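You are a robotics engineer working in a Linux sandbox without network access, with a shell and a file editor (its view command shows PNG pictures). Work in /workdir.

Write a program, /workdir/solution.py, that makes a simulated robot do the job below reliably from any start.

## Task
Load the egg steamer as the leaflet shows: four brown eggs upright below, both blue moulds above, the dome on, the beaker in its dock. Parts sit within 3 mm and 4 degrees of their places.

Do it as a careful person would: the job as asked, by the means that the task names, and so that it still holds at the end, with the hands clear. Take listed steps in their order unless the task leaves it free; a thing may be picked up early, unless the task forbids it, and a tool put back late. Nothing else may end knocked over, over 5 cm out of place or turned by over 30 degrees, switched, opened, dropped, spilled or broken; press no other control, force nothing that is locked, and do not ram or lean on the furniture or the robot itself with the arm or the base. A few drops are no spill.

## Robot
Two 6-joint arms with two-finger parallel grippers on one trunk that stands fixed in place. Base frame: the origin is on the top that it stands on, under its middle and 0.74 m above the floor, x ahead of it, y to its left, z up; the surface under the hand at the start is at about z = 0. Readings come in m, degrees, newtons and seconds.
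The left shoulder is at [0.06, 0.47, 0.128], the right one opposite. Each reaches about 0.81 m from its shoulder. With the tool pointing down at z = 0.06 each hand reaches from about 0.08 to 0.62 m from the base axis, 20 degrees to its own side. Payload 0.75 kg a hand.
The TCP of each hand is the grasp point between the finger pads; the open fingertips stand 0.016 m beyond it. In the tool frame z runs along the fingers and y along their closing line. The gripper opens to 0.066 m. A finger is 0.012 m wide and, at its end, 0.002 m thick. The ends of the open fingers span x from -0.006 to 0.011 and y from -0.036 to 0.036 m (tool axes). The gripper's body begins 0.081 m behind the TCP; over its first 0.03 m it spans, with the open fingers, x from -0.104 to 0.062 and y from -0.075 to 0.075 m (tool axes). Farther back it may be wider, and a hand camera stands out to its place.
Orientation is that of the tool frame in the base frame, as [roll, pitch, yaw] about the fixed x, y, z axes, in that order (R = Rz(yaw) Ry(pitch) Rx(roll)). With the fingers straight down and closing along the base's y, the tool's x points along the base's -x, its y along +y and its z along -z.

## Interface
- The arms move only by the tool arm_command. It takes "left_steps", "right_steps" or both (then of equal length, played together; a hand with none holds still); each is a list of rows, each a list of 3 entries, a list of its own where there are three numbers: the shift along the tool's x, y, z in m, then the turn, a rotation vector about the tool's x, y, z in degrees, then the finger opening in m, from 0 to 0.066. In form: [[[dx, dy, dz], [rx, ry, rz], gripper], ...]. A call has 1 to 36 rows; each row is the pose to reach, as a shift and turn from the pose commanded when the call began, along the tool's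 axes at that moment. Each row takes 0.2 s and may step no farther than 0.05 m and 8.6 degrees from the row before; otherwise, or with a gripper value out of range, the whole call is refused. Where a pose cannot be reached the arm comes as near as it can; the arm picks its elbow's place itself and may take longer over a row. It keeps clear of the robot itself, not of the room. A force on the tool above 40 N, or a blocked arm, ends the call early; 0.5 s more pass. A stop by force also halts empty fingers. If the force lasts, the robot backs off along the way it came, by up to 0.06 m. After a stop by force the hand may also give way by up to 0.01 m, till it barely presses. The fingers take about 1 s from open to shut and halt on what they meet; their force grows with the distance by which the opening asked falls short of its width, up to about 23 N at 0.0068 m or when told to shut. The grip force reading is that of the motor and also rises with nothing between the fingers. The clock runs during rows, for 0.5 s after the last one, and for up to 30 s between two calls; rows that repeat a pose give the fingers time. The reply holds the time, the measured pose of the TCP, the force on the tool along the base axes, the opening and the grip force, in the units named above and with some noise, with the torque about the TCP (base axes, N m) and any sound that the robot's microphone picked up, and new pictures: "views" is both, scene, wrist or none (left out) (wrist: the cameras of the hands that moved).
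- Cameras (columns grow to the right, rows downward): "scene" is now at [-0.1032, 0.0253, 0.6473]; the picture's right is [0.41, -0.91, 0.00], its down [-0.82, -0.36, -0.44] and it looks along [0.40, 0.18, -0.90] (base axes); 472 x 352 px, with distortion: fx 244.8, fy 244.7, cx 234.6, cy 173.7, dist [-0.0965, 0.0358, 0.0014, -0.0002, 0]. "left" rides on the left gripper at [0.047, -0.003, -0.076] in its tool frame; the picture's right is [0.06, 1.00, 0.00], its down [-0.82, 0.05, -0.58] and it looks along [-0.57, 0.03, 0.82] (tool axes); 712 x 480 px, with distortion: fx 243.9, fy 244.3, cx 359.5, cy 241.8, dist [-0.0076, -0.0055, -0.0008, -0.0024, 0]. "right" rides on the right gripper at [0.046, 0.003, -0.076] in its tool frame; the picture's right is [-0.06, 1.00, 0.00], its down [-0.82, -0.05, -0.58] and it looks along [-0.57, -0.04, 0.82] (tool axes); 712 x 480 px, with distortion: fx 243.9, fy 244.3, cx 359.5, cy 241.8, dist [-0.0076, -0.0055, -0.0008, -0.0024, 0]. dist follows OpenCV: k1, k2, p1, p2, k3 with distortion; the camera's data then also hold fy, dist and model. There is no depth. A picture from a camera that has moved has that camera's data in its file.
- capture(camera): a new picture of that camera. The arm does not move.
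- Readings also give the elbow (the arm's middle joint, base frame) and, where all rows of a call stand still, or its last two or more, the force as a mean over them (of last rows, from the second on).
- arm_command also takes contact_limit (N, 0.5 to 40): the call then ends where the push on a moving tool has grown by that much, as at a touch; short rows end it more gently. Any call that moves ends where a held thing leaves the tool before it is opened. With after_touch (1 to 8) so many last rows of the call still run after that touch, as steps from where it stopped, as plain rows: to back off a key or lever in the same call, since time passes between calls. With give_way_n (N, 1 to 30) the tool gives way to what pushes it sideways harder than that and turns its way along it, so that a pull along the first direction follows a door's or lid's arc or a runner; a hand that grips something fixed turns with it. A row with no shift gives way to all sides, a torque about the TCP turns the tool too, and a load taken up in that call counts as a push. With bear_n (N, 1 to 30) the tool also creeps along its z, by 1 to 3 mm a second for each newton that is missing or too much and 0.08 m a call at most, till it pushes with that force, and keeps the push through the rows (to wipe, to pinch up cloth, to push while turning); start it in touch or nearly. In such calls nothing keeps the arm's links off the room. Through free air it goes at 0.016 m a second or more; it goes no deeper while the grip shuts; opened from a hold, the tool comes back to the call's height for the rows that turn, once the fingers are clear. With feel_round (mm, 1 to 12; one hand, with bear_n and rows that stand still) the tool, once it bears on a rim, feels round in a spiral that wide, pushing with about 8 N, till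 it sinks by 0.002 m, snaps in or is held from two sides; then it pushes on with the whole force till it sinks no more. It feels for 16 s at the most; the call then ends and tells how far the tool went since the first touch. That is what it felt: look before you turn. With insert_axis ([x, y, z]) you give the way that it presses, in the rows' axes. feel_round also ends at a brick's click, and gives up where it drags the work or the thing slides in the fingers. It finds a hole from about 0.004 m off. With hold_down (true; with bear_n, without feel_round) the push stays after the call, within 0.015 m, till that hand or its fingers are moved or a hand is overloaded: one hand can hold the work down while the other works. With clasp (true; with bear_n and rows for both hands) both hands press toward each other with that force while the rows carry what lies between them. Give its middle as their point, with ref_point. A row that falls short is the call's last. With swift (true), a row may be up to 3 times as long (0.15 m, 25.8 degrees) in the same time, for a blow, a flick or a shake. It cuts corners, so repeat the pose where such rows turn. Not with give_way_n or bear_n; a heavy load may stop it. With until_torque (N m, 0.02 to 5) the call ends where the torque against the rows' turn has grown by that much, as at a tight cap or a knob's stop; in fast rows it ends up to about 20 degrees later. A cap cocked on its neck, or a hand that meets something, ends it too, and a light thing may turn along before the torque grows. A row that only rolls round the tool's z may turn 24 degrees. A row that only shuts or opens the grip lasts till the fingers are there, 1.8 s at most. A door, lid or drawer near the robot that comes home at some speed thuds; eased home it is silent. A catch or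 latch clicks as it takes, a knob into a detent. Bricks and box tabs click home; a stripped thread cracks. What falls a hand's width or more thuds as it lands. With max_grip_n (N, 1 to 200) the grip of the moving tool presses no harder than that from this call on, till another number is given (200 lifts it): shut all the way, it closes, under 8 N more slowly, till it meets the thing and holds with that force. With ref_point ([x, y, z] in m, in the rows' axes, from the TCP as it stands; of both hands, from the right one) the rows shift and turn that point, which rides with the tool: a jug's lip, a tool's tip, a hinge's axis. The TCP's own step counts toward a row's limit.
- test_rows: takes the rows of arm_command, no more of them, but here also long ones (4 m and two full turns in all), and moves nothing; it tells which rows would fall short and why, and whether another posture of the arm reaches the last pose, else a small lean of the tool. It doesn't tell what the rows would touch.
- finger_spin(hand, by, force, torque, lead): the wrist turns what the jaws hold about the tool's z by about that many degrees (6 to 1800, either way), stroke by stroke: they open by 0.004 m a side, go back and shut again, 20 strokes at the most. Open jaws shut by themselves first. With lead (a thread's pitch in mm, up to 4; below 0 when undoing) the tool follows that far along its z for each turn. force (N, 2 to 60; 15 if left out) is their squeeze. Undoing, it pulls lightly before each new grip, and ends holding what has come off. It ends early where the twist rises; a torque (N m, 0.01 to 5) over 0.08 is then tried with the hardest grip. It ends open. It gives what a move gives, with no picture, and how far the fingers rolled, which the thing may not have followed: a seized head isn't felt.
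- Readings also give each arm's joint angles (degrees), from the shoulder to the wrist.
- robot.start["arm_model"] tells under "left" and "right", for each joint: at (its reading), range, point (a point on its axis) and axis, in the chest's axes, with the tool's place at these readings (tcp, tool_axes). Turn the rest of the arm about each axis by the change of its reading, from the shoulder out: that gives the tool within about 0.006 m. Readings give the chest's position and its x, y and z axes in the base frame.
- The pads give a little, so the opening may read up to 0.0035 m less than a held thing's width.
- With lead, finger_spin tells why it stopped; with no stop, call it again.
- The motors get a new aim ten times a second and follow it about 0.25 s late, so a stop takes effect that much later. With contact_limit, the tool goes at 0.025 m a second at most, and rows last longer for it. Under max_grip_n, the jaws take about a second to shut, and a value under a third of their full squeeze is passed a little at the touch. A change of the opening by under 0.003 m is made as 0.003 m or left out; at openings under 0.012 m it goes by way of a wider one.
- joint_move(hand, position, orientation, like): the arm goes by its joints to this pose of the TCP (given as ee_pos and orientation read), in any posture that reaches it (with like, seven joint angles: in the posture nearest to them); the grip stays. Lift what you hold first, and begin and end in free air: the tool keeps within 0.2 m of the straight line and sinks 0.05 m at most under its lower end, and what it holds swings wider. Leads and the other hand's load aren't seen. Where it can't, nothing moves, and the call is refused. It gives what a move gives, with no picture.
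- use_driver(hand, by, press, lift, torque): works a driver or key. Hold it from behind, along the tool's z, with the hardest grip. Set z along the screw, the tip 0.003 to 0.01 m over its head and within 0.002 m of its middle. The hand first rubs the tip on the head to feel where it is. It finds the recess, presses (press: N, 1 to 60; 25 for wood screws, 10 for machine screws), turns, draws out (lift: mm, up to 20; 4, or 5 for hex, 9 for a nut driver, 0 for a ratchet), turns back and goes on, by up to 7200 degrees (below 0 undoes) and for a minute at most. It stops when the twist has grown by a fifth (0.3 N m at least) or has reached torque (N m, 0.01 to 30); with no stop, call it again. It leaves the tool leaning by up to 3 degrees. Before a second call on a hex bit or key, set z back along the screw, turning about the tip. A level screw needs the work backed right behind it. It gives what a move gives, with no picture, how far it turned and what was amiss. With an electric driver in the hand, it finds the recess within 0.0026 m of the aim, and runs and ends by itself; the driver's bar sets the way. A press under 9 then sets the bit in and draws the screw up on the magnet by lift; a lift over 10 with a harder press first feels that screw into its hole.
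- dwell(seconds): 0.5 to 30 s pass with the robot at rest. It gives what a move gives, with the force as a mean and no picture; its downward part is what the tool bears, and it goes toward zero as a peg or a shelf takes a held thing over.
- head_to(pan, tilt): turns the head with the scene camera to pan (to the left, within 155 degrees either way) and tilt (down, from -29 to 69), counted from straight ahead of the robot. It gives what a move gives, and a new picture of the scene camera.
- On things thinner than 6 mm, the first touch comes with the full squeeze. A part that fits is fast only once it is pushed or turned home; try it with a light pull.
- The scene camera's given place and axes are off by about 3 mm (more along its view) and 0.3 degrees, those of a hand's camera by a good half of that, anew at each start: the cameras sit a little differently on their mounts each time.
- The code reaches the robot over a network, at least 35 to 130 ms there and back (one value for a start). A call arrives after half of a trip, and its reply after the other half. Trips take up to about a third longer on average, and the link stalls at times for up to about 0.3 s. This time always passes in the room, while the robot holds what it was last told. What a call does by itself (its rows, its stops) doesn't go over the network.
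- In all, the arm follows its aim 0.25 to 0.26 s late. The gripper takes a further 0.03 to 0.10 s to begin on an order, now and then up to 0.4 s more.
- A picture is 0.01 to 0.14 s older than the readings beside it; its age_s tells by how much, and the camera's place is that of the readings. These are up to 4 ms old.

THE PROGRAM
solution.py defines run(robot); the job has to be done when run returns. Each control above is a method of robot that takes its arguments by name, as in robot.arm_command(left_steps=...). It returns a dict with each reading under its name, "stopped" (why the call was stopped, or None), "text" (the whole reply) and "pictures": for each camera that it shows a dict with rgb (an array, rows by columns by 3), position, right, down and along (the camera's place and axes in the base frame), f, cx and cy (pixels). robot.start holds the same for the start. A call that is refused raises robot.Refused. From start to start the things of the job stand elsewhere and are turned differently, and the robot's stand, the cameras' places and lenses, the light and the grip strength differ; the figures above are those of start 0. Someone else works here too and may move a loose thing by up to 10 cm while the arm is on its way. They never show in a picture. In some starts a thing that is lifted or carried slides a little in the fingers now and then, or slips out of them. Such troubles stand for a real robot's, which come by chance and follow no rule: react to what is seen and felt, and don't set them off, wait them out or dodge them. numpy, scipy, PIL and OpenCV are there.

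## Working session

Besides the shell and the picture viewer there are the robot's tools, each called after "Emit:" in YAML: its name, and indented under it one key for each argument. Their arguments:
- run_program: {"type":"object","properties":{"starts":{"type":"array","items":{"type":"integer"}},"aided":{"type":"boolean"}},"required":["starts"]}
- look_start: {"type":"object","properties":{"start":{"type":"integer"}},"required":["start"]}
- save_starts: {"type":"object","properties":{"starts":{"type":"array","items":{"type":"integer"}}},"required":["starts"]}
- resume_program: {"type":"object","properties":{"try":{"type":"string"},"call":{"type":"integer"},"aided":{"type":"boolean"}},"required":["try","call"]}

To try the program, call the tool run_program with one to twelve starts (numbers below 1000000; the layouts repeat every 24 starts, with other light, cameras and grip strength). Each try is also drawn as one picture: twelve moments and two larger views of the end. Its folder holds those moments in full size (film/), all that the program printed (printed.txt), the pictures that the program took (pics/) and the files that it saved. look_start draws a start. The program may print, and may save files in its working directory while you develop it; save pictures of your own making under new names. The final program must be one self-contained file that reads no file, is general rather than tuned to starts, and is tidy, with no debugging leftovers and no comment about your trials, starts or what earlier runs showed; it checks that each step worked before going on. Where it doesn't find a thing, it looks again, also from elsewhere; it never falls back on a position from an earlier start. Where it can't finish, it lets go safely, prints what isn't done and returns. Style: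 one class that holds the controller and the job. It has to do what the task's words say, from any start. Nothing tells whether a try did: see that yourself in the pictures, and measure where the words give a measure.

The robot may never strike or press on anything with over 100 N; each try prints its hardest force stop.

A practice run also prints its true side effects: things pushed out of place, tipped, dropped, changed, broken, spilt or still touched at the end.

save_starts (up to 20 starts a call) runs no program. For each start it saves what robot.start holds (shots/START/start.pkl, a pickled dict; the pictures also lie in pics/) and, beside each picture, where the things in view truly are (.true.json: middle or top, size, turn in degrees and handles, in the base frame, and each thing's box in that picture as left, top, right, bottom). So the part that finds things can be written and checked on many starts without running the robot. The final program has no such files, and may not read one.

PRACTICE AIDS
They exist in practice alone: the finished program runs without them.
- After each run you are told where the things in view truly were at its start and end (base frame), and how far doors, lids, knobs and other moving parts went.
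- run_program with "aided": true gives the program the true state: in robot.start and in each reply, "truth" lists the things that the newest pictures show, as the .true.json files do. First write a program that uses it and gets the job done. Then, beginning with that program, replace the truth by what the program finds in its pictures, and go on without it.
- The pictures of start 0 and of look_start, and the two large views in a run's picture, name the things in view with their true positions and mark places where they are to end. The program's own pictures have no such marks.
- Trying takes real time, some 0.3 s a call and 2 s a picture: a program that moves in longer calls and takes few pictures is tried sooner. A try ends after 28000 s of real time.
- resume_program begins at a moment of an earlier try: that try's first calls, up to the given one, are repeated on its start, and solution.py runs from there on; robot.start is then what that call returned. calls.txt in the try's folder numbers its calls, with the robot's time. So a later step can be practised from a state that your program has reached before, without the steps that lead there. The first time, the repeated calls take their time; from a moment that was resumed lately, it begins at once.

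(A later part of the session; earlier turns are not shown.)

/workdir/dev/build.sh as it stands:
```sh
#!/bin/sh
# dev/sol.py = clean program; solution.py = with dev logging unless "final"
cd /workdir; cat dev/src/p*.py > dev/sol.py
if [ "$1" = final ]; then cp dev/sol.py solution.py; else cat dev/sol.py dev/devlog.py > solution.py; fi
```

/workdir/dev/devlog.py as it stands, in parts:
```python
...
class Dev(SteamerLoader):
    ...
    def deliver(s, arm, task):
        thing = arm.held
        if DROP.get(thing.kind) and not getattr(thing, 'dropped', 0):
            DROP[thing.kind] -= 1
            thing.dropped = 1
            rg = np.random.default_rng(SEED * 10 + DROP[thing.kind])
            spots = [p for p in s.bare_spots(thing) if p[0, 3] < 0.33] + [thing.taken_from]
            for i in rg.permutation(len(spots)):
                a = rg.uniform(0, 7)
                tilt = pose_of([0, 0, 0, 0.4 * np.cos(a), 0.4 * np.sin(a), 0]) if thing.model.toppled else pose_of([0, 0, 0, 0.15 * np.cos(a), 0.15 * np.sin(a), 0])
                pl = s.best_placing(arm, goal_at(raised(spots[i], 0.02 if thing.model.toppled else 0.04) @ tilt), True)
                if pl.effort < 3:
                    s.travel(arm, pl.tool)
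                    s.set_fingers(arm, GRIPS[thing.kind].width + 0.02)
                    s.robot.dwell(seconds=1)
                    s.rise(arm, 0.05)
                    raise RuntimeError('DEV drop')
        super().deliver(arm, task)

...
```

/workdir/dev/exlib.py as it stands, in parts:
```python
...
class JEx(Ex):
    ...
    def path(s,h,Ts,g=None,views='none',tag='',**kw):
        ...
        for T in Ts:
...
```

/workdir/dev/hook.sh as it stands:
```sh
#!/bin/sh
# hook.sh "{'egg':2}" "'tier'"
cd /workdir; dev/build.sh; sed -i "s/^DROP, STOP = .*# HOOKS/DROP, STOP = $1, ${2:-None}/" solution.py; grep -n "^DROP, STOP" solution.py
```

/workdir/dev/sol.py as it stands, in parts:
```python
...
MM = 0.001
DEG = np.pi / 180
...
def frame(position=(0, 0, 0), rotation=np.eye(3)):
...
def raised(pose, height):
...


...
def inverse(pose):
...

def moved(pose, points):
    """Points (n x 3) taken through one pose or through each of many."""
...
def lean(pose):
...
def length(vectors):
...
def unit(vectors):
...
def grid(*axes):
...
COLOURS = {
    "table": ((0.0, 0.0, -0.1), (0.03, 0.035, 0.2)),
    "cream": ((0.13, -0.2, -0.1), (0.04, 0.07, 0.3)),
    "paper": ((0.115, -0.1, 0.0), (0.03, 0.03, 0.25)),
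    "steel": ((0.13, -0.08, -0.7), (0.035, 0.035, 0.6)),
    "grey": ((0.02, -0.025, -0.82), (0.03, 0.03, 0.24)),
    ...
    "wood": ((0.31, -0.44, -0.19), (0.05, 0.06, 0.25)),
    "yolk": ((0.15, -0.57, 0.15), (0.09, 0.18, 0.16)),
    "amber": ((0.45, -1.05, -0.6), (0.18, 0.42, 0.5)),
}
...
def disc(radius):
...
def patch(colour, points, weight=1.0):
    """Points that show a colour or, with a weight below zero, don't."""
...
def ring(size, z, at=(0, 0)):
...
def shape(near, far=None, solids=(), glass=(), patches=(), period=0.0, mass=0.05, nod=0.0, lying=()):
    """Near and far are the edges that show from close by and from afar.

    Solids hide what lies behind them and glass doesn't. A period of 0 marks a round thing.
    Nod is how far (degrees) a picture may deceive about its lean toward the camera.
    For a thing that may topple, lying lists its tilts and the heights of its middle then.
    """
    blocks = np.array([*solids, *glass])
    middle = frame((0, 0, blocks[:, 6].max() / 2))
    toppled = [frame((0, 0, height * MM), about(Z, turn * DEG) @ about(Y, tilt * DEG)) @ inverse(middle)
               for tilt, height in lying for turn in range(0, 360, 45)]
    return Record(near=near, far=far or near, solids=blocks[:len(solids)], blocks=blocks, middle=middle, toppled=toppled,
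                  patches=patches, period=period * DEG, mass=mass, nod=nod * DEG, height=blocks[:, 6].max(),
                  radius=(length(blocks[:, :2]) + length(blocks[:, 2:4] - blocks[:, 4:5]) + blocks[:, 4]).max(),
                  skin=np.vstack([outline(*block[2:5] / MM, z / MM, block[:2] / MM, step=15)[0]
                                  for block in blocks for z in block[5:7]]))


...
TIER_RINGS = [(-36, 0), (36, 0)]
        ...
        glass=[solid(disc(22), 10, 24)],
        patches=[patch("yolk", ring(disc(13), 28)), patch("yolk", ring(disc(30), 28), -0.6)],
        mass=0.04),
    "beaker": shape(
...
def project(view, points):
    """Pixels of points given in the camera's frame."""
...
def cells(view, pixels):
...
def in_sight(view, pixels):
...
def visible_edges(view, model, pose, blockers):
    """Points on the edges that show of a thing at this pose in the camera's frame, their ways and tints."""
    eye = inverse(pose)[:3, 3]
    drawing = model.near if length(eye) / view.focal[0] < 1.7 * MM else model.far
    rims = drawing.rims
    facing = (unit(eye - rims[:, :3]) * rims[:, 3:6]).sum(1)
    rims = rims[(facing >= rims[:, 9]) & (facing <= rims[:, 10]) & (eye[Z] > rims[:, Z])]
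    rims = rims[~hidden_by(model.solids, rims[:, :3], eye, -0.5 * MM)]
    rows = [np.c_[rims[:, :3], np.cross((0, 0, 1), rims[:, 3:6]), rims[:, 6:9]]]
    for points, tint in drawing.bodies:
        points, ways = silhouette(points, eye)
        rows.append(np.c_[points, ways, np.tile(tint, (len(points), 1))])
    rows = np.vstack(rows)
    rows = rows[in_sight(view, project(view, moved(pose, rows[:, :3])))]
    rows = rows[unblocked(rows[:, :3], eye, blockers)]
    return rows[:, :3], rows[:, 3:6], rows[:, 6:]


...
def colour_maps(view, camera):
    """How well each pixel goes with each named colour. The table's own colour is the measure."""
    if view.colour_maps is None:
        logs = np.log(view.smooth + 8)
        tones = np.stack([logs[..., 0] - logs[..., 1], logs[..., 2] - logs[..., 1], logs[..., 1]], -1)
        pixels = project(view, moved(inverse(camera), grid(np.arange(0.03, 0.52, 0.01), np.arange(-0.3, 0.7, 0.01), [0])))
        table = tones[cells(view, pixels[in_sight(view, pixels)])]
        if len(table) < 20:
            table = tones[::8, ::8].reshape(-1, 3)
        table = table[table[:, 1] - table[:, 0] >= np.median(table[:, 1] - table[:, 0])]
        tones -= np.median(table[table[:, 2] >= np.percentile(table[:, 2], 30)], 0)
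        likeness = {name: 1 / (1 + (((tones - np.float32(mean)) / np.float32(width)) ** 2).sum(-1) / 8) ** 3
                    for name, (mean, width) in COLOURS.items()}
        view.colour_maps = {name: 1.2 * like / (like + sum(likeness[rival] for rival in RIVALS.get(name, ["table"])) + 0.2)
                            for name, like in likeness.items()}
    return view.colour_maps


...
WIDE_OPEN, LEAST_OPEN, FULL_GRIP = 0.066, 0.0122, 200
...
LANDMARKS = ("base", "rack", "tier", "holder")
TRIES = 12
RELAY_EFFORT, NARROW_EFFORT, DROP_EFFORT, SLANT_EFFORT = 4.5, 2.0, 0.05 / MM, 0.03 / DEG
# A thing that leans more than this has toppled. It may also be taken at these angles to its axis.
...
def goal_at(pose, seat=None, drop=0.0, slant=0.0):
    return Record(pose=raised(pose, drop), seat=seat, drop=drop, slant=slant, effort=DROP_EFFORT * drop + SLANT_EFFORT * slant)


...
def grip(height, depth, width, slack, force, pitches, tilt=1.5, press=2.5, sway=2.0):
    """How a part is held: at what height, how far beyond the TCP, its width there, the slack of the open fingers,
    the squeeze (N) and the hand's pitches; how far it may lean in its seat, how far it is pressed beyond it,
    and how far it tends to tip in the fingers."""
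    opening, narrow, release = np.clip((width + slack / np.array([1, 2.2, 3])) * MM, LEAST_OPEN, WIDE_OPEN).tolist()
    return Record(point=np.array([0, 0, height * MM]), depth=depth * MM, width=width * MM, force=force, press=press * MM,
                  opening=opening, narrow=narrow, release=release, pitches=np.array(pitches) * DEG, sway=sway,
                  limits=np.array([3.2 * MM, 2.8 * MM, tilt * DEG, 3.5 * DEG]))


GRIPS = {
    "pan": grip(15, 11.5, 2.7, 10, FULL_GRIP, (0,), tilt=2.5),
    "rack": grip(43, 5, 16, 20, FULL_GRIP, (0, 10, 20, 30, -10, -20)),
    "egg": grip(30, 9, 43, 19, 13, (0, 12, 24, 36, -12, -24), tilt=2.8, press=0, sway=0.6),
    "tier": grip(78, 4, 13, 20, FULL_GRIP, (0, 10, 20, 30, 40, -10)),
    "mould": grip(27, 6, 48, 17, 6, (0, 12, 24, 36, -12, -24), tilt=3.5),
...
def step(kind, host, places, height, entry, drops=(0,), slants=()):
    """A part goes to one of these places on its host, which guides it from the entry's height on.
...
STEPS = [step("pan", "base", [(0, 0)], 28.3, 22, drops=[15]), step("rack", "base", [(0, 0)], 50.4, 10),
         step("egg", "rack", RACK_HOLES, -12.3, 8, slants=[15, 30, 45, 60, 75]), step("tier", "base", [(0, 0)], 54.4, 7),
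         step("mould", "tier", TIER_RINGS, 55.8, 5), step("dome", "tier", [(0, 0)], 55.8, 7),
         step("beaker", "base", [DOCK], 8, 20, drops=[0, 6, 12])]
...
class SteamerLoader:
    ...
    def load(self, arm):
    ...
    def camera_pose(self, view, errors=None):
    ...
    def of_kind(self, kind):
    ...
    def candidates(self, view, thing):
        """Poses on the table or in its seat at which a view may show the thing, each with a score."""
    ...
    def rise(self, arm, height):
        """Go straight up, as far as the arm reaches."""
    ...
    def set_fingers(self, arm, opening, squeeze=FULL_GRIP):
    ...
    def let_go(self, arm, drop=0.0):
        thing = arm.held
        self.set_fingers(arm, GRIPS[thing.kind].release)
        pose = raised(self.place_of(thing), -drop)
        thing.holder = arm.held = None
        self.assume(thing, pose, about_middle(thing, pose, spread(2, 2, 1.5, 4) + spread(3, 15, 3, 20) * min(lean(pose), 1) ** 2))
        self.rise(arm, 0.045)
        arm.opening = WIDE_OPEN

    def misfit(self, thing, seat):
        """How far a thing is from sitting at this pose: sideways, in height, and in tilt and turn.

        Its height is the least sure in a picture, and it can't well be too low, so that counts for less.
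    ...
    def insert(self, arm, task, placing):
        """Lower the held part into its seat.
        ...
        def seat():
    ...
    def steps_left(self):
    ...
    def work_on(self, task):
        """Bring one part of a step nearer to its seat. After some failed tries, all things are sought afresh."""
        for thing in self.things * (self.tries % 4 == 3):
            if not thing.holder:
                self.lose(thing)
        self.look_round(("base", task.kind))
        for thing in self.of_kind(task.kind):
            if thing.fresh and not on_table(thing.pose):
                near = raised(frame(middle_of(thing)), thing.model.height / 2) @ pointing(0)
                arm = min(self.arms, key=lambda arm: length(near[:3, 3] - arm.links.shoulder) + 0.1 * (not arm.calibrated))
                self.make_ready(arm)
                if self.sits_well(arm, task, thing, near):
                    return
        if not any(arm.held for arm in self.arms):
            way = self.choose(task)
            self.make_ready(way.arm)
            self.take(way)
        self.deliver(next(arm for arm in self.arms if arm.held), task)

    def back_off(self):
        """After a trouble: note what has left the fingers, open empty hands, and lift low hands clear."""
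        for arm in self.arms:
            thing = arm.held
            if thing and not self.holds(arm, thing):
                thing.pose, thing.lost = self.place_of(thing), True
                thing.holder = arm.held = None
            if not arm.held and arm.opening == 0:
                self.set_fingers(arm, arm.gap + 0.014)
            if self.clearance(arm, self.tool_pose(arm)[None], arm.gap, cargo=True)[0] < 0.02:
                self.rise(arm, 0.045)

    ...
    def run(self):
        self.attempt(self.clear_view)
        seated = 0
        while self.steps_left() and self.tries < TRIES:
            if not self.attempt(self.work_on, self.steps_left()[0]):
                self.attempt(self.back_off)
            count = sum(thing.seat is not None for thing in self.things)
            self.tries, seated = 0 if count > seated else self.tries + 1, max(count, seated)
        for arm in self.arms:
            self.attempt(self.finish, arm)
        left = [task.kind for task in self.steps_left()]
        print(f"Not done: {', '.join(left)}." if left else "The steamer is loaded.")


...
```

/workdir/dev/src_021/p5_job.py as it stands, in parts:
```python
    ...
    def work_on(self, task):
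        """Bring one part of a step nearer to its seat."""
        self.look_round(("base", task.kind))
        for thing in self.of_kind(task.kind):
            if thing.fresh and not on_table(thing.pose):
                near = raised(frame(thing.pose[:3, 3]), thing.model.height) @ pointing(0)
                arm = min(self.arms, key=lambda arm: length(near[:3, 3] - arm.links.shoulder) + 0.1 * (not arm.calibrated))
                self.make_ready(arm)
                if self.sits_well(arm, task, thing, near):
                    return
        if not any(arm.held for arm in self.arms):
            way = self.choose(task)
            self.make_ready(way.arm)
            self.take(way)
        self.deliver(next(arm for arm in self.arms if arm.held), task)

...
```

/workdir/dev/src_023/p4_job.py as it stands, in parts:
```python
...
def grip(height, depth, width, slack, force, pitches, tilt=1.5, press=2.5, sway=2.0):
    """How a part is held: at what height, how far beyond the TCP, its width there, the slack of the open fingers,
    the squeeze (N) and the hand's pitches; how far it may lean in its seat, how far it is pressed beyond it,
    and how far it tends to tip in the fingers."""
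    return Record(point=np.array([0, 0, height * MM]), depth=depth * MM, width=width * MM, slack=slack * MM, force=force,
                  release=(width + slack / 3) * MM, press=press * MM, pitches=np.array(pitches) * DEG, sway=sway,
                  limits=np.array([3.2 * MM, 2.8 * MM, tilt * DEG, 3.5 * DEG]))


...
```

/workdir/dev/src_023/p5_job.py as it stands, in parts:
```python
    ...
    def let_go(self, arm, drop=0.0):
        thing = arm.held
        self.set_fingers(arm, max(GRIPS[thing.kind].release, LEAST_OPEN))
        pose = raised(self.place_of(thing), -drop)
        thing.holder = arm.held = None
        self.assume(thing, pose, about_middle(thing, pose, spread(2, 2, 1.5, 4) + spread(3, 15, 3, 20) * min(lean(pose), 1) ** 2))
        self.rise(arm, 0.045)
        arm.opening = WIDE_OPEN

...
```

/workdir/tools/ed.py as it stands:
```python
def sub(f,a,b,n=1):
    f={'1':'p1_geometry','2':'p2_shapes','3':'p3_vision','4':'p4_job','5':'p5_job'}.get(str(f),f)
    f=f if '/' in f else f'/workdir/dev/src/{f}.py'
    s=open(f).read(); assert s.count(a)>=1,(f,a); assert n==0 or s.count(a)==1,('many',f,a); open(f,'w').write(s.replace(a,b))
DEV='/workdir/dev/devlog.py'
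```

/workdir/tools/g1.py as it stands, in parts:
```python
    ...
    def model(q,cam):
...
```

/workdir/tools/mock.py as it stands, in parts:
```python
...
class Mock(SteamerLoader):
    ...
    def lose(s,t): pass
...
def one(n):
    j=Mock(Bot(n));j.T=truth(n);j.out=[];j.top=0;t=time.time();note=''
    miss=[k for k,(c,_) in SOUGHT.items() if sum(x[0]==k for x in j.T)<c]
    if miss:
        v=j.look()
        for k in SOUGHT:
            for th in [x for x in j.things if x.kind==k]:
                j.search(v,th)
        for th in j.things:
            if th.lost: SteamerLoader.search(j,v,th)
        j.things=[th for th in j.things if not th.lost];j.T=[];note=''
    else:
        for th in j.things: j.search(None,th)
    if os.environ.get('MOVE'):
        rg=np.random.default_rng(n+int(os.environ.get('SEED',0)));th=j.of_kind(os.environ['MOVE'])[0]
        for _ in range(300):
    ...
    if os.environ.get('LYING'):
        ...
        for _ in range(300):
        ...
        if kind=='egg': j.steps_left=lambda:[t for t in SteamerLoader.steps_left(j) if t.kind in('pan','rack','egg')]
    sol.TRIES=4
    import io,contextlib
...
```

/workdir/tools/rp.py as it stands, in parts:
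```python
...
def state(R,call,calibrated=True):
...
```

```bash
cd /workdir; python3 - <<'E'
import sys; sys.path.insert(0,'tools')
from ed import *
sub(5,"self.set_fingers(arm, GRIPS[thing.kind].release)","self.set_fingers(arm, max(GRIPS[thing.kind].release, LEAST_OPEN))")
sub(4,'''    opening, narrow, release = np.clip((width + slack / np.array([1, 2.2, 3])) * MM, LEAST_OPEN, WIDE_OPEN).tolist()
''','''    opening, narrow = np.clip((width + slack / np.array([1, 2.2])) * MM, LEAST_OPEN, WIDE_OPEN).tolist()
''')
sub(4,"release=release,","release=(width + slack / 3) * MM,")
E
dev/build.sh; (time LYING=egg timeout 570 python3 tools/mock.py) 2>&1 | cut -c1-250
```

```text
0 [ 88. 301.] 70 pan(1.8) rack egg12Ls60(2.6) egg20Ls15 egg15 egg egg12 egg  top0.16 28s 
1 [182. 202.] 11 pan(1.8) rack egg12Ls75(2.7) egg25Ls30 egg18 egg egg egg  top0.19 32s 
2 [103. 230.] -68 pan(1.9) rack egg12Ls60(2.6) eggLs30(1.7) egg6 egg egg12 egg24  top0.18 23s 
3 [188. 163.] 64 pan(1.8) rack egg32Ls45(2.0) egg21s15 egg3 egg egg egg12  top0.18 31s 
4 [174. 341.] 70 pan(1.8) rack egg2Ls60(2.9) egg20Ls15 egg15 egg egg egg24  top0.21 29s 
5 [176. 125.] 18 pan(1.8) rack egg12Ls75(2.7) egg25Ls30 egg18 egg egg egg  top0.16 32s 
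6 [166. 103.] 150 pan(1.8) rack egg12Ls60(2.6) egg20Ls15 egg15 egg egg egg12  top0.16 31s 
7 [136.  65.] -10 pan(1.8) rack egg12Ls75(2.7) egg25Ls30 egg18 egg egg egg  top0.21 33s 
8 [178. 141.] 149 pan(1.8) rack egg22Ls45(2.2) egg21s15 egg3 egg egg egg  top0.17 31s 
9 [152. 232.] -48 pan(1.9) rack egg12Ls60(2.7) egg10Ls30 egg6 egg egg egg12  top0.19 33s 
10 [114. 279.] -22 pan(1.8) rack egg2Ls75(2.9) egg25Ls30 egg30 egg egg egg  top0.17 29s 
11 [205. 231.] 12 pan(1.8) rack egg2Ls75(2.9) egg15Ls45(1.8) egg21s15 egg15 egg egg egg12  top0.19 35s 
12 [125.  92.] 92 pan(1.9) rack egg egg egg24 [there is no way to bring the egg to its place] FAIL top0.16 13s 
13 [145. -58.] 20 pan(1.8) rack egg32Ls45(2.0) egg5s15 egg3 egg egg egg  top0.16 28s 
14 [170. 287.] -15 pan(1.8) rack egg12Ls75(2.7) egg25Ls30 egg18 egg egg egg  top0.16 33s 
15 [ 91. 214.] 59 pan(1.9) rack egg12Ls60(2.6) egg20Ls15 egg3 egg egg egg24  top0.16 32s 
16 [167. 242.] 9 pan(1.9) rack egg22Ls60(2.3) egg10Ls30 egg6 egg egg12 egg24  top0.16 30s 
17 [172.  18.] 155 pan(1.8) rack egg22Ls45(2.2) egg21s15 egg15 egg egg egg  top0.16 32s 
18 [239. -31.] -109 pan(1.9) rack egg2Ls75(2.9) egg15Ls45(1.8) egg21s15 egg15 egg egg egg  top0.19 36s 
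19 [95. 71.] -72 pan(1.9) rack egg12Ls60(2.6) egg10Ls30 egg6 egg egg egg24  top0.16 24s 
20 [211. 125.] 29 pan(1.8) rack egg22Ls60(2.3) egg24Ls15 egg3 egg egg egg  top0.17 31s 
21 [102. 247.] 33 pan(1.8) rack egg12Ls60(2.6) egg20Ls15 egg15 egg egg egg24  top0.16 32s 
22 [130. -51.] -98 pan(1.9) rack egg2Ls75(2.9) egg15Ls45(1.8) egg9s15 egg15 egg egg12 egg24  top0.17 28s 
23 [108. 259.] -18 pan(1.8) rack egg12Ls60(2.6) egg10Ls30 egg6 egg egg12 egg24  top0.18 25s 

real	5m58.346s
user	11m44.036s
sys	0m1.264s
```

```bash
cd /workdir; python3 - <<'E'
import sys; sys.path.insert(0,'tools')
from ed import *
sub(4,"RELAY_EFFORT, NARROW_EFFORT, DROP_EFFORT, SLANT_EFFORT = 4.5, 2.0, 0.05 / MM, 0.03 / DEG","RELAY_EFFORT, NARROW_EFFORT, REGRASP_EFFORT, DROP_EFFORT = 4.5, 2.0, 1.8, 0.05 / MM")
sub(4,'''    return Record(pose=raised(pose, drop), seat=seat, drop=drop, slant=slant, effort=DROP_EFFORT * drop + SLANT_EFFORT * slant)
''','''    """Where a part is let go. Each new grasp takes about 50 degrees off a slant."""
    effort = DROP_EFFORT * drop + slant + REGRASP_EFFORT * np.ceil(slant / (50 * DEG))
    return Record(pose=raised(pose, drop), seat=seat, drop=drop, slant=slant, effort=effort)
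''')
sub(4,"slants=[15, 30, 45, 60, 75])","slants=[30, 45, 60, 75])")
sub(4,"TRIES = 12","ROUNDS = 18")
sub(5,'''        seated = 0
        while self.steps_left() and self.tries < TRIES:
            if not self.attempt(self.work_on, self.steps_left()[0]):
                self.attempt(self.back_off)
            count = sum(thing.seat is not None for thing in self.things)
            self.tries, seated = 0 if count > seated else self.tries + 1, max(count, seated)
''','''        seated = rounds = 0
        while self.steps_left() and rounds < ROUNDS:
            rounds += 1
            if not self.attempt(self.work_on, self.steps_left()[0]):
                self.tries += 1
                self.attempt(self.back_off)
            if sum(thing.seat is not None for thing in self.things) > seated:
                seated, rounds, self.tries = seated + 1, 0, 0
''')
sub(5,'''        """Bring one part of a step nearer to its seat. After some failed tries, all things are sought afresh."""
        for thing in self.things * (self.tries % 4 == 3):
            if not thing.holder:
                self.lose(thing)
''','''        """Bring one part of a step nearer to its seat."""
''')
sub(5,'''        """After a trouble: note what has left the fingers, open empty hands, and lift low hands clear."""
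        for arm in self.arms:
''','''        """After a trouble: note what has left the fingers, open empty hands, and lift low hands clear.

        After some troubles in a row, all things are sought afresh.
        """
        for arm in self.arms:
''')
sub(5,'''                self.rise(arm, 0.045)

    def attempt''','''                self.rise(arm, 0.045)
        for thing in self.things:
            if self.tries % 4 == 3 and not thing.holder:
                self.lose(thing)

    def attempt''')
sub('/workdir/tools/mock.py',"sol.TRIES=4","sol.ROUNDS=5")
E
dev/build.sh; (time LYING=egg timeout 570 python3 tools/mock.py 0 1 2 3 4 5 9 10 11 18) 2>&1 | cut -c1-250
```

```text
0 [ 88. 301.] 70 pan(1.8) rack egg12Ls45(4.0) egg21 egg egg12 egg  top0.16 23s 
1 [182. 202.] 11 pan(1.8) rack egg12Ls45(4.1) egg21 egg egg egg  top0.19 26s 
2 [103. 230.] -68 pan(1.9) rack egg12Ls45(4.7) egg21 egg egg12 egg24  top0.18 20s 
3 [188. 163.] 64 pan(1.8) rack egg32Ls45(3.2) egg21 egg egg egg12  top0.16 27s 
4 [174. 341.] 70 pan(1.8) rack egg2Ls45(4.7) egg21 egg egg egg24  top0.21 23s 
5 [176. 125.] 18 pan(1.8) rack egg12Ls45(4.0) egg21 egg egg egg  top0.16 25s 
9 [152. 232.] -48 pan(1.9) rack egg12Ls45(4.8) egg21 egg egg egg12  top0.19 25s 
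10 [114. 279.] -22 pan(1.8) rack egg2Ls45(5.3) egg21 egg egg egg  top0.17 21s 
11 [205. 231.] 12 pan(1.8) rack egg12Ls45(4.1) egg21 egg egg egg12  top0.19 22s 
18 [239. -31.] -109 pan(1.9) rack egg2Ls45(5.3) egg21 egg egg egg  top0.19 23s 

real	2m2.784s
user	3m53.410s
sys	0m0.711s
```

```bash
cd /workdir; dev/hook.sh "{'egg':1,'pan':1,'rack':1,'tier':1,'mould':1,'dome':1,'beaker':1}" None
```

```text
1816:DROP, STOP = {'egg':1,'pan':1,'rack':1,'tier':1,'mould':1,'dome':1,'beaker':1}, None
```

Emit:
run_program:
  starts: [7,10,17,18]
  aided: true

```text
start 7: the program ran to its end; ended at 1439 s after 719 calls; force stops 0; side effects: none; picture: runs/025_start7/film.png
truly, at the start (base frame, m): egg steamer base middle [0.335, 0.249, 0.031], turned -93.0 degrees; water pan middle [0.265, 0.435, 0.01], turned -90.0 degrees; egg rack middle [0.415, 0.448, 0.025], turned -89.0 degrees; brown egg middle [0.246, 0.062, 0.031], turned -85.0 degrees; brown egg middle [0.314, 0.069, 0.031], turned -85.0 degrees; brown egg middle [0.252, -0.006, 0.031], turned -85.0 degrees; brown egg middle [0.057, 0.111, 0.028], turned 175.0 degrees; upper tier middle [0.43, 0.03, 0.045], turned -90.0 degrees; blue egg bite mould middle [0.204, 0.319, 0.015], turned 125.0 degrees; blue egg bite mould middle [0.189, 0.167, 0.015], turned -2.0 degrees; steamer dome middle [0.31, 0.609, 0.034], turned -9.0 degrees; water beaker middle [0.129, 0.238, 0.03], turned -91.0 degrees; waffle iron base middle [0.382, -0.49, 0.045], turned -90.0 degrees; leaflet middle [0.619, -0.46, 0.133], turned -90.0 degrees; upper waffle plate middle [0.44, -0.305, 0.023], turned -90.0 degrees; lower waffle plate middle [0.305, -0.305, 0.006], turned -90.0 degrees
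truly, at the end (base frame, m): egg steamer base middle [0.335, 0.249, 0.031], turned -93.0 degrees; egg rack middle [0.335, 0.271, 0.075], turned -93.0 degrees; brown egg middle [0.363, 0.236, 0.067], turned -78.0 degrees; brown egg middle [0.303, 0.239, 0.066], turned -48.0 degrees; brown egg middle [0.306, 0.307, 0.067], turned -141.0 degrees; upper tier middle [0.335, 0.272, 0.099], turned -93.0 degrees; blue egg bite mould middle [0.333, 0.237, 0.125], turned 105.0 degrees; blue egg bite mould middle [0.14, 0.031, 0.021], turned 66.0 degrees; steamer dome middle [0.31, 0.609, 0.034], turned -9.0 degrees; water beaker middle [0.129, 0.238, 0.03], turned -91.0 degrees; clamp knob middle [0.21, -0.4, 0.011], turned -90.0 degrees; waffle iron base middle [0.382, -0.49, 0.045], turned -90.0 degrees; pin cap middle [0.205, -0.34, 0.009], turned -90.0 degrees; drip tray middle [0.267, -0.64, 0.01], turned -90.0 degrees; lower waffle plate middle [0.305, -0.305, 0.006], turned -90.0 degrees; lamp cap middle [0.205, -0.28, 0.008], turned -90.0 degrees
Trouble: DEV drop
Trouble: DEV drop
Trouble: DEV drop
Trouble: the egg can't be taken as planned
Trouble: DEV drop
Trouble: DEV drop
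Trouble: no mould is found
Trouble: no mould is found
Trouble: no mould is found
Trouble: no mould is found
Trouble: no mould is found
Trouble: no mould is found
Trouble: no mould is found
Trouble: no mould is found
Trouble: no mould is found
Trouble: no mould is found
Trouble: no mould is found
Trouble: no mould is found
Trouble: no mould is found
Trouble: no mould is found
Trouble: no mould is found
Trouble: no mould is found
Trouble: no mould is found
Trouble: no mould is found
Not done: mould, dome, beaker.
cpu 378.207427216 calls 720 pictures 313

start 10: the program ran to its end; ended at 1379 s after 714 calls; force stops 0; side effects: none; picture: runs/025_start10/film.png
truly, at the start (base frame, m): egg steamer base middle [0.368, 0.238, 0.031], turned -96.0 degrees; water pan middle [0.265, 0.435, 0.01], turned -90.0 degrees; egg rack middle [0.42, 0.44, 0.025], turned -90.0 degrees; brown egg middle [0.221, 0.262, 0.028], turned -22.0 degrees; brown egg middle [0.115, 0.207, 0.028], turned 154.0 degrees; brown egg middle [0.231, 0.011, 0.031], turned -90.0 degrees; brown egg middle [0.299, 0.011, 0.031], turned -90.0 degrees; upper tier middle [0.415, 0.024, 0.045], turned -98.0 degrees; blue egg bite mould middle [0.135, 0.126, 0.015], turned 63.0 degrees; blue egg bite mould middle [0.112, -0.021, 0.015], turned -37.0 degrees; steamer dome middle [0.299, 0.615, 0.034], turned 43.0 degrees; water beaker middle [0.16, 0.382, 0.03], turned 92.0 degrees; waffle iron base middle [0.382, -0.49, 0.045], turned -90.0 degrees; leaflet middle [0.619, -0.46, 0.133], turned -90.0 degrees; upper waffle plate middle [0.44, -0.305, 0.023], turned -90.0 degrees; lower waffle plate middle [0.305, -0.305, 0.006], turned -90.0 degrees
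truly, at the end (base frame, m): 
Trouble: DEV drop
Trouble: DEV drop
Trouble: DEV drop
Trouble: the left arm was stopped: stopped in row 5 (left hand): the held thing left the tool; the commanded pose is now the measured one
Trouble: the tier isn't where it was
Trouble: DEV drop
Trouble: no mould is found
Trouble: no mould is found
Trouble: no mould is found
Trouble: no mould is found
Trouble: no mould is found
Trouble: no mould is found
Trouble: no mould is found
Trouble: no mould is found
Trouble: no mould is found
Trouble: no mould is found
Trouble: no mould is found
Trouble: no mould is found
Trouble: no mould is found
Trouble: no mould is found
Trouble: no mould is found
Trouble: no mould is found
Trouble: no mould is found
Trouble: no mould is found
Not done: mould, dome, beaker.
cpu 327.993850353 calls 715 pictures 316

start 17: the program ran to its end; ended at 479 s after 220 calls; force stops 0; side effects: none; picture: runs/025_start17/film.png
truly, at the start (base frame, m): egg steamer base middle [0.375, 0.237, 0.031], turned -94.0 degrees; water pan middle [0.239, 0.434, 0.01], turned -80.0 degrees; egg rack middle [0.424, 0.441, 0.025], turned -87.0 degrees; brown egg middle [0.111, 0.151, 0.028], turned -105.0 degrees; brown egg middle [0.312, 0.067, 0.031], turned -95.0 degrees; brown egg middle [0.072, 0.073, 0.028], turned 42.0 degrees; brown egg middle [0.038, 0.15, 0.028], turned -116.0 degrees; upper tier middle [0.467, 0.016, 0.045], turned -103.0 degrees; blue egg bite mould middle [0.115, 0.325, 0.015], turned 110.0 degrees; blue egg bite mould middle [0.096, 0.246, 0.015], turned 16.0 degrees; steamer dome middle [0.266, 0.601, 0.034], turned -7.0 degrees; water beaker middle [0.249, 0.194, 0.03], turned 80.0 degrees; waffle iron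 base middle [0.382, -0.49, 0.045], turned -90.0 degrees; leaflet middle [0.619, -0.46, 0.133], turned -90.0 degrees; upper waffle plate middle [0.44, -0.305, 0.023], turned -90.0 degrees; lower waffle plate middle [0.305, -0.305, 0.006], turned -90.0 degrees
truly, at the end (base frame, m): egg steamer base middle [0.375, 0.237, 0.031], turned -94.0 degrees; water pan middle [0.377, 0.259, 0.038], turned 87.0 degrees; egg rack middle [0.377, 0.26, 0.075], turned -94.0 degrees; brown egg middle [0.286, 0.18, 0.021], turned -175.0 degrees; brown egg middle [0.405, 0.225, 0.066], turned -71.0 degrees; brown egg middle [0.345, 0.228, 0.067], turned 2.0 degrees; brown egg middle [0.349, 0.296, 0.066], turned -48.0 degrees; upper tier middle [0.467, 0.016, 0.045], turned -103.0 degrees; blue egg bite mould middle [0.115, 0.325, 0.015], turned 110.0 degrees; blue egg bite mould middle [0.096, 0.246, 0.015], turned 16.0 degrees; steamer dome middle [0.266, 0.601, 0.034], turned -7.0 degrees; water beaker middle [0.249, 0.195, 0.03], turned 80.0 degrees; clamp knob middle [0.21, -0.4, 0.011], turned -90.0 degrees; waffle iron base middle [0.382, -0.49, 0.045], turned -90.0 degrees; pin cap middle [0.205, -0.34, 0.009], turned -90.0 degrees; drip tray middle [0.267, -0.64, 0.01], turned -90.0 degrees
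Trouble: DEV drop
Trouble: DEV drop
Trouble: DEV drop
Trouble: there is no way to bring the egg to its place
Trouble: there is no way to bring the egg to its place
Trouble: there is no way to bring the egg to its place
Trouble: there is no way to bring the egg to its place
Trouble: there is no way to bring the egg to its place
Trouble: there is no way to bring the egg to its place
Trouble: there is no way to bring the egg to its place
Trouble: the egg isn't where it was
Trouble: there is no way to bring the egg to its place
Trouble: there is no way to bring the egg to its place
Trouble: there is no way to bring the egg to its place
Trouble: there is no way to bring the egg to its place
Trouble: there is no way to bring the egg to its place
Trouble: there is no way to bring the egg to its place
Trouble: there is no way to bring the egg to its place
Trouble: the egg can't be taken as planned
Trouble: there is no way to bring the egg to its place
Trouble: there is no way to bring the egg to its place
Not done: egg, tier, mould, dome, beaker.
cpu 163.95243791 calls 221 pictures 91

start 18: the program ran to its end; ended at 681 s after 400 calls; force stops 0; side effects: none; picture: runs/025_start18/film.png
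truly, at the start (base frame, m): egg steamer base middle [0.402, 0.297, 0.031], turned -85.0 degrees; water pan middle [0.272, 0.495, 0.01], turned 10.0 degrees; egg rack middle [0.451, 0.659, 0.025], turned -78.0 degrees; brown egg middle [0.226, 0.116, 0.031], turned -73.0 degrees; brown egg middle [0.116, 0.117, 0.028], turned -15.0 degrees; brown egg middle [0.151, 0.289, 0.028], turned 69.0 degrees; brown egg middle [0.311, 0.07, 0.031], turned -73.0 degrees; upper tier middle [0.43, 0.08, 0.045], turned -90.0 degrees; blue egg bite mould middle [0.252, 0.373, 0.015], turned -91.0 degrees; blue egg bite mould middle [0.243, 0.286, 0.015], turned 148.0 degrees; steamer dome middle [0.235, 0.674, 0.034], turned -20.0 degrees; water beaker middle [0.276, 0.209, 0.03], turned -98.0 degrees; waffle iron base middle [0.382, -0.44, 0.045], turned -90.0 degrees; overflow ring middle [0.42, -0.615, 0.005], turned -90.0 degrees; leaflet middle [0.619, -0.41, 0.133], turned -90.0 degrees; drip tray middle [0.267, -0.59, 0.01], turned -90.0 degrees
truly, at the end (base frame, m): egg steamer base middle [0.402, 0.297, 0.031], turned -85.0 degrees; water pan middle [0.399, 0.319, 0.038], turned -85.0 degrees; egg rack middle [0.399, 0.32, 0.075], turned -85.0 degrees; brown egg middle [0.372, 0.284, 0.066], turned -40.0 degrees; brown egg middle [0.432, 0.289, 0.067], turned 35.0 degrees; brown egg middle [0.366, 0.352, 0.066], turned 72.0 degrees; upper tier middle [0.401, 0.319, 0.099], turned -85.0 degrees; blue egg bite mould middle [0.397, 0.355, 0.125], turned -102.0 degrees; blue egg bite mould middle [0.403, 0.283, 0.125], turned 124.0 degrees; steamer dome middle [0.401, 0.318, 0.144], turned -85.0 degrees; water beaker middle [0.409, 0.217, 0.038], turned -178.0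 degrees; waffle iron base middle [0.382, -0.44, 0.045], turned -90.0 degrees; clamp knob middle [0.21, -0.35, 0.011], turned -90.0 degrees; drip tray middle [0.267, -0.59, 0.01], turned -90.0 degrees; pin cap middle [0.205, -0.29, 0.009], turned -90.0 degrees; hinge pin middle [0.257, -0.685, 0.008], turned -90.0 degrees
Trouble: the pan isn't where it was
Trouble: DEV drop
Trouble: DEV drop
Trouble: the rack isn't in the fingers as it was
Trouble: the left arm was stopped: stopped in row 1 (left hand): the held thing left the tool; the commanded pose is now the measured one
Trouble: DEV drop
Trouble: DEV drop
Trouble: DEV drop
Trouble: DEV drop
Trouble: DEV drop
The steamer is loaded.
cpu 152.78691734900002 calls 401 pictures 146
```

```bash
cd /workdir; for s in 7 10 17; do ls runs/025_start$s/pics/*scene* | tail -1; done; python3 - <<'E'
import cv2,glob,numpy as np
ims=[]
for s in (7,10,17):
    f=sorted(glob.glob(f'runs/025_start{s}/pics/*_scene.png'))[-1]
    ims.append(cv2.resize(cv2.imread(f)[50:300,60:360],None,fx=1.6,fy=1.6,interpolation=cv2.INTER_CUBIC))
cv2.imwrite('v/a.png',np.hstack(ims))
E
grep -n -B12 -A6 "left the tool" runs/025_start10/trace.txt | cut -c1-170 | tail -22;  grep -n -B14 -A3 "left the tool" runs/025_start18/trace.txt | cut -c1-170
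```

```text
runs/025_start7/pics/741_scene.png
runs/025_start10/pics/734_scene.png
runs/025_start17/pics/252_scene.png
384-[222 t401] MISFIT egg [0.5 0.  1.8 0. ] [-0.5  1.3 -0.   1.5  1. ] | true [402. 291.  67.] tilt 1 est-true [-4.3  3.7 -1.6]
385-[223 t401] CHOOSE tier left 0.33 cpu 0.2
386-[224 t406]   move l [413.7  27.4 126.8] miss [1.  0.2 1.8] [-0.2 -0.2  0.3] F [0.8, -0.3, 2.1]
387-[225 t406]    see l tier True n314 m0.93 s8 [0.6 3.  0.5 0.1 0.  0.1] | true [415.  24.  45.] tilt 0 est-true [-1.8  3.  -0.5]
388-[226 t408]   move l [412.1  27.9 121.8] miss [1.9 0.2 2.3] [-0.1 -0.1  0.1] F [6.2, -7.3, 0.5]
389-[227 t408]    see l tier True n309 m0.93 s2 [0.4 0.5 1.  0.  0.1 0. ] | true [415.  24.  45.] tilt 0 est-true [-2.   3.2 -0.5]
390-[227 t408] TAKE left tier [412.9  27.2   0. ] joints [-53.3  32.1  73.5   6.4  55.3 -18.5] lean 20
391-[228 t410]   move l [411.9  28.   81.8] miss [ 0.6 -0.6  1.1] [-0.  -0.3 -0. ] F [1.1, -1.4, 2.5]
392-[229 t412]   fingers (0, 200) gap 0.0128 33.7
393-[230 t414]   move l [412.4  27.2 110.9] miss [ 0.8  0.7 -1. ] [ 0.3 -0.1 -0. ] F [0.5, -0.9, -5.4]
394-[231 t414]    see l tier* True n184 m0.86 s1 [ 0.3  0.8  0.2 -0.   0.1 -0. ] | true [416.  25.  73.] tilt 0 est-true [-2.6  2.5  1.1]
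395-[232 t416]   move l [ 71.2 254.6 119.8] miss [ 287.1 -211.8   21.1] [ 4.1 -6.6 25.9] F [1.8, -1.8, 1.8]
396:[232 t416] TROUBLE the left arm was stopped: stopped in row 5 (left hand): the held thing left the tool; the commanded pose is now the measured one
397-[233 t418]   fingers (0.014,) gap 0.0141 0.0
398-[234 t418] search S tier True [389.8  34.5   0. ] 84 [0.19, 0.19, 0.14]
399-[234 t418] CHOOSE tier left 0.09 cpu 0.2
400-[235 t421]   move l [389.2  34.9 126.9] miss [-0.3 -0.3 -3.4] [-0.1 -0.2 -0.1] F [-3.9, 6.4, -1.7]
401-[236 t421]    see l tier False n271 m0.15 s4 n216 m0.93 s19 [  1.2 -42.6   0.3  -0.1   0.1   2.3] | true [435.  29.  45.] tilt 0 est-true [-45.2   5.5  -0.5]
402-[236 t421] TROUBLE the tier isn't where it was
106-[68 t123]    see l base True n24 m0.93 s2 [ 0.3  1.   0.2  0.5 -0.1  0.1] 
107-[68 t123]    see l rack True n167 m0.87 s2 [-1.1  1.1 -0.1  0.3 -0.4  0.3] | true [309. 498.  25.] tilt 0 est-true [ 2.8 -0.1 -0. ]
108-[69 t125]   move l [311.8 497.9  88. ] miss [1.  0.3 0.2] [-0.1 -0.3  0.1] F [2.8, 0.4, 1.9]
109-[70 t125]    see l base True n23 m0.94 s3 [ 0.3  0.1 -0.4  0.5 -0.1  0. ] 
110-[70 t125]    see l rack True n161 m0.87 s3 [ 0.2  0.4 -0.4  0.4 -0.4 -0. ] | true [309. 498.  25.] tilt 0 est-true [ 2.9 -0.1 -0. ]
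111-[70 t125] TAKE left rack [311.9 497.9  -0. ] joints [  6.3  -7.9 136.1   0.   51.8   1.9] lean 0
112-[71 t127]   move l [311.9 497.9  48. ] miss [-0.8  0.   0.3] [-0.1  0.2 -0.1] F [0.8, 0.1, 2.7]
113-[72 t129]   fingers (0, 200) gap 0.0148 22.2
114-[73 t130]   move l [311.8 498.   77.7] miss [-0.8  0.1  0.5] [-0.1 -0.2  0. ] F [1.1, -0.3, -4.4]
115-[74 t130]    see l base True n23 m0.79 s2 [ 0.1  0.3  0.2  0.5 -0.   0. ] 
116-[74 t130]    see l rack* False n125 m0.26 s8 n141 m0.81 s22 [  0.1   0.7 -23.5   2.8  -1.   -0.2] | true [308. 498.  26.] tilt 1 est-true [ 3.4 -0.1 29.5]
117-[74 t130] TROUBLE the rack isn't in the fingers as it was
118-[75 t130] SETDOWN left rack 9
119-[76 t133]   move l [311.8 497.9  72.6] miss [-0.4  0.   6.4] [-0.1 -0.1  7. ] F [0.5, 0.0, 0.1]
120:[76 t133] TROUBLE the left arm was stopped: stopped in row 1 (left hand): the held thing left the tool; the commanded pose is now the measured one
121-[77 t134]   fingers (0.014,) gap 0.014 0.1
122-[78 t134] search S leaflet True [533.2 334.8   0. ] 0 [0.44, 0.44, 0.44]
123-[78 t134] search S base True [404.4 320.9   0. ] -85 [0.51, 0.51, 0.51]
```

View /workdir/v/a.png

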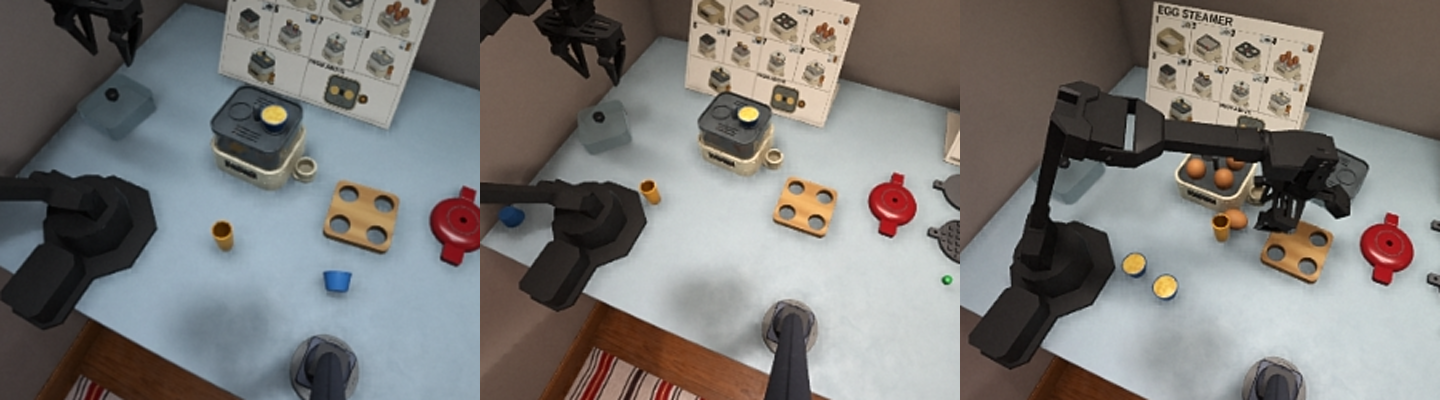

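```bash
cd /workdir; cat > /tmp/s9.py <<'E'
import sys; sys.path.insert(0,'/workdir/tools')
from rp import *
import glob
for run in ['025_start7','025_start10','025_start18','021_start3','021_start9','024_start15','024_start16']:
  R=load(run); out=[]
  cs=[c for c in R.pic]
  for c in cs[::23]:
    j,v=state(R,c); cam=j.camera_pose(v)
    logs = np.log(v.smooth + 8)
    tones = np.stack([logs[..., 0] - logs[..., 1], logs[..., 2] - logs[..., 1], logs[..., 1]], -1)
    pixels = project(v, moved(inverse(cam), grid(np.arange(0.03, 0.52, 0.01), np.arange(-0.3, 0.7, 0.01), [0])))
    table = tones[cells(v, pixels[in_sight(v, pixels)])]
    if len(table)<20: continue
    table = table[table[:, 1] - table[:, 0] >= np.median(table[:, 1] - table[:, 0])]
    tones -= np.median(table[table[:, 2] >= np.percentile(table[:, 2], 30)], 0)
    m=((tones[...,1]-tones[...,0])>.55)&(v.masked==0)&(tones[...,2]>-1.6)
    m=cv2.erode(m.astype(np.uint8),np.ones((3,3)))>0
    if m.sum()>25: out.append(f"{'S' if v.arm is None else 'h'}{m.sum()} {np.round(tones[m].mean(0),2).tolist()} {np.round(tones[m].std(0),2).tolist()}")
  print(run,*[o.replace('0000000','')[:120] for o in out[:2]+out[-3:]],sep='\n  ')
E
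python3 /tmp/s9.py | sed -E 's/([0-9]\.[0-9]{2})[0-9]+/\1/g'
```

```text
025_start7
  h322 [-0.43, 0.45, -1.01] [0.05, 0.02, 0.18
  h366 [-0.37, 0.37, -0.97] [0.07, 0.02, 0.12
  h1150 [-0.63, 0.45, -0.57] [0.05, 0.02, 0.20]
  h236 [-0.43, 0.36, -0.82] [0.10, 0.05, 0.57
  h1445 [-0.61, 0.38, -0.57] [0.05, 0.02, 0.22
025_start10
  h193 [-0.46, 0.37, -1.23] [0.02, 0.00, 0.07
  S63 [-0.52, 0.41, -1.37] [0.01, 0.00, 0.09
  S63 [-0.52, 0.41, -1.37] [0.01, 0.00, 0.09
  S65 [-0.52, 0.41, -1.37] [0.01, 0.00, 0.07
  h31 [-0.34, 0.28, -0.43] [0.01, 0.00, 0.15
025_start18
  h922 [-0.34, 0.34, -1.15] [0.05, 0.02, 0.15
  h922 [-0.34, 0.34, -1.15] [0.05, 0.02, 0.15
021_start3
  h678 [-0.46, 0.36, -0.82] [0.07, 0.03, 0.36
  h67 [-0.44, 0.30, -0.43] [0.02, 0.01, 0.18
  h678 [-0.46, 0.36, -0.82] [0.07, 0.03, 0.36
  h67 [-0.44, 0.30, -0.43] [0.02, 0.01, 0.18
  h211 [-0.45, 0.36, -0.99] [0.02, 0.01, 0.17
021_start9
  h246 [-0.43, 0.36, -0.76] [0.05, 0.02, 0.28
  h495 [-0.45, 0.34, -0.82] [0.07, 0.02, 0.21
  h246 [-0.43, 0.36, -0.76] [0.05, 0.02, 0.28
  h495 [-0.45, 0.34, -0.82] [0.07, 0.02, 0.21
  h176 [-0.41, 0.36, -0.98] [0.02, 0.00, 0.11
024_start15
  h2049 [-0.49, 0.43, -1.23] [0.07, 0.03, 0.22
  h2049 [-0.49, 0.43, -1.23] [0.07, 0.03, 0.22
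024_start16
  h701 [-0.49, 0.37, -0.55] [0.05, 0.02, 0.25
  h701 [-0.49, 0.37, -0.55] [0.05, 0.02, 0.25
```

```bash
cd /workdir; python3 - <<'E'
import sys; sys.path.insert(0,'tools')
from ed import *
sub(2,'''    "yolk": ((0.15, -0.57, 0.15), (0.09, 0.18, 0.16)),
''','''    "yolk or blue": (((0.15, -0.57, 0.15), (-0.5, 0.39, -0.85)), ((0.09, 0.18, 0.16), (0.1, 0.06, 0.4))),
''')
sub(2,'''        patches=[patch("yolk", ring(disc(13), 28)), patch("yolk", ring(disc(30), 28), -0.6)],
        mass=0.04),''','''        patches=[patch("yolk or blue", ring(disc(13), 28)), patch("yolk or blue", ring(disc(34), 20), -0.6)],
        mass=0.04, lying=[(79, 20.8)]),''')
sub(3,'''        likeness = {name: 1 / (1 + (((tones - np.float32(mean)) / np.float32(width)) ** 2).sum(-1) / 8) ** 3
                    for name, (mean, width) in COLOURS.items()}
''','''        likeness = {name: 1 / (1 + (((tones[..., None, :] - np.float32(mean)) / np.float32(width)) ** 2).sum(-1).min(-1) / 8) ** 3
                    for name, (mean, width) in COLOURS.items()}
''')
sub(3,"    drawing = model.near if length(eye) / view.focal[0] < 1.7 * MM else model.far","    drawing = model.far if length(eye) / view.focal[0] > 1.7 * MM and unit(eye)[Z] > 0.5 else model.near")
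sub(2,"Near and far are the edges that show from close by and from afar.","Near and far are the edges that show from close by, and from high above and afar.")
sub(4,'step("mould", "tier", TIER_RINGS, 55.8, 5)','step("mould", "tier", TIER_RINGS, 55.8, 5, slants=[30])')
sub(DEV,"0.02 if thing.model.toppled else 0.04","0.02 if thing.model.toppled and thing.kind != 'mould' else 0.04")
E
dev/build.sh; cat > /tmp/s10.py <<'E'
import sys; sys.path.insert(0,'/workdir/tools')
from rp import *
for run in ['025_start7','025_start10']:
  R=load(run)
  cs=sorted(R.pic)[-17:]
  for c in cs:
    j,v=state(R,c)
    ms=[m for m in j.of_kind('mould') if m.true['tilt']>40]
    if not ms: continue
    m=ms[0];P=m.pose; mid=np.array(m.true['centre']); m.lost=True; m.pose=frame((9,9,0))
    cs_=sorted(j.candidates(v,m),key=lambda x:-x[0])
    print(run,c,'S' if v.arm is None else v.arm.name,m.true['tilt'],[(round(float(s),2),round(float(length((p@m.model.middle)[:3,3]-mid)*1e3)),round(lean(p)/DEG),round(np.arctan2(p[1,2],p[0,2])/DEG)) for s,p in cs_[:4]])
E
python3 /tmp/s10.py; LYING=mould timeout 400 python3 tools/mock.py 0 1 2 3 4 5 6 7 8 9 | cut -c1-220
```

```text
025_start7 685 left 77 [(0.09, 554, 0, 0), (0.08, 558, 0, 0), (0.06, 506, 0, 0)]
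025_start7 687 left 77 [(0.06, 691, 0, 0), (0.04, 565, 0, 0)]
025_start7 690 right 77 [(0.08, 666, 0, 0), (0.08, 511, 0, 0), (0.06, 610, 0, 0)]
025_start7 692 right 77 [(0.18, 16, 0, 0), (0.1, 10, 0, 0), (0.09, 494, 0, 0)]
025_start7 694 right 77 [(0.06, 604, 0, 0), (0.05, 595, 0, 0), (0.01, 591, 0, 0)]
025_start7 696 right 77 [(0.08, 606, 0, 0), (0.05, 636, 0, 0), (0.03, 627, 0, 0)]
025_start7 698 S 77 [(0.09, 16, 0, 0)]
025_start7 699 S 77 [(0.11, 15, 0, 0)]
025_start7 701 left 77 [(0.05, 514, 0, 0), (0.05, 422, 0, 0), (0.03, 498, 0, 0)]
025_start7 703 left 77 [(0.1, 498, 0, 0), (0.05, 418, 0, 0)]
025_start7 705 left 77 [(0.11, 10, 0, 0)]
025_start7 707 left 77 [(0.09, 550, 0, 0), (0.09, 512, 0, 0), (0.08, 589, 0, 0)]
025_start7 709 left 77 [(0.06, 488, 0, 0), (0.05, 563, 0, 0)]
025_start7 712 right 77 [(0.09, 508, 0, 0), (0.09, 660, 0, 0), (0.06, 611, 0, 0)]
025_start7 714 right 77 [(0.11, 9, 0, 0), (0.1, 9, 0, 0), (0.07, 499, 0, 0)]
025_start7 716 right 77 [(0.07, 603, 0, 0), (0.06, 603, 0, 0), (0.01, 591, 0, 0)]
025_start7 718 right 77 [(0.08, 609, 0, 0), (0.07, 613, 0, 0), (0.05, 633, 0, 0)]
0 [ 88. 301.] 70 pan(1.8) rack egg egg12 egg egg tier10 mould9Ls30(3.2) mould6 mould dome beaker30d0  top0.23 29s 
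1 [182. 202.] 11 pan(1.8) rack egg egg egg egg tier20 mould9Ls30(3.1) mould18 mould dome beaker30d0  top0.25 33s 
2 [103. 230.] -68 pan(1.9) rack egg egg12 egg24 egg24 tier30 mould19L(2.5) mould12 dome beakerR30d0  top0.23 26s 
3 [188. 163.] 64 pan(1.8) rack egg egg egg12 egg36(2.0) tier30 mould29L mould dome beaker20d12(2.3)  top0.23 24s 
4 [174. 341.] 70 pan(1.8) rack egg egg egg egg24 tier30 mould19L(2.0) mould dome beakerR20d0  top0.24 26s 
5 [176. 125.] 18 pan(1.8) rack egg egg egg egg tier30 mould29L mould dome beaker30d0  top0.25 29s 
6 [166. 103.] 150 pan(1.8) rack egg egg egg egg12 tier40 mould29L mould12 dome beaker20d12  top0.24 28s 
7 [136.  65.] -10 pan(1.8) rack egg egg egg egg tier20 mould39L mould12 dome beaker30d0  top0.23 29s 
8 [178. 141.] 149 pan(1.8) rack egg egg egg egg tier20 mould19L(1.7) mould12 dome beaker30d0  top0.23 28s 
9 [152. 232.] -48 pan(1.9) rack egg egg12 egg egg12 tier20 mould19L(2.4) mould12 dome beaker20d12  top0.23 28s 
```

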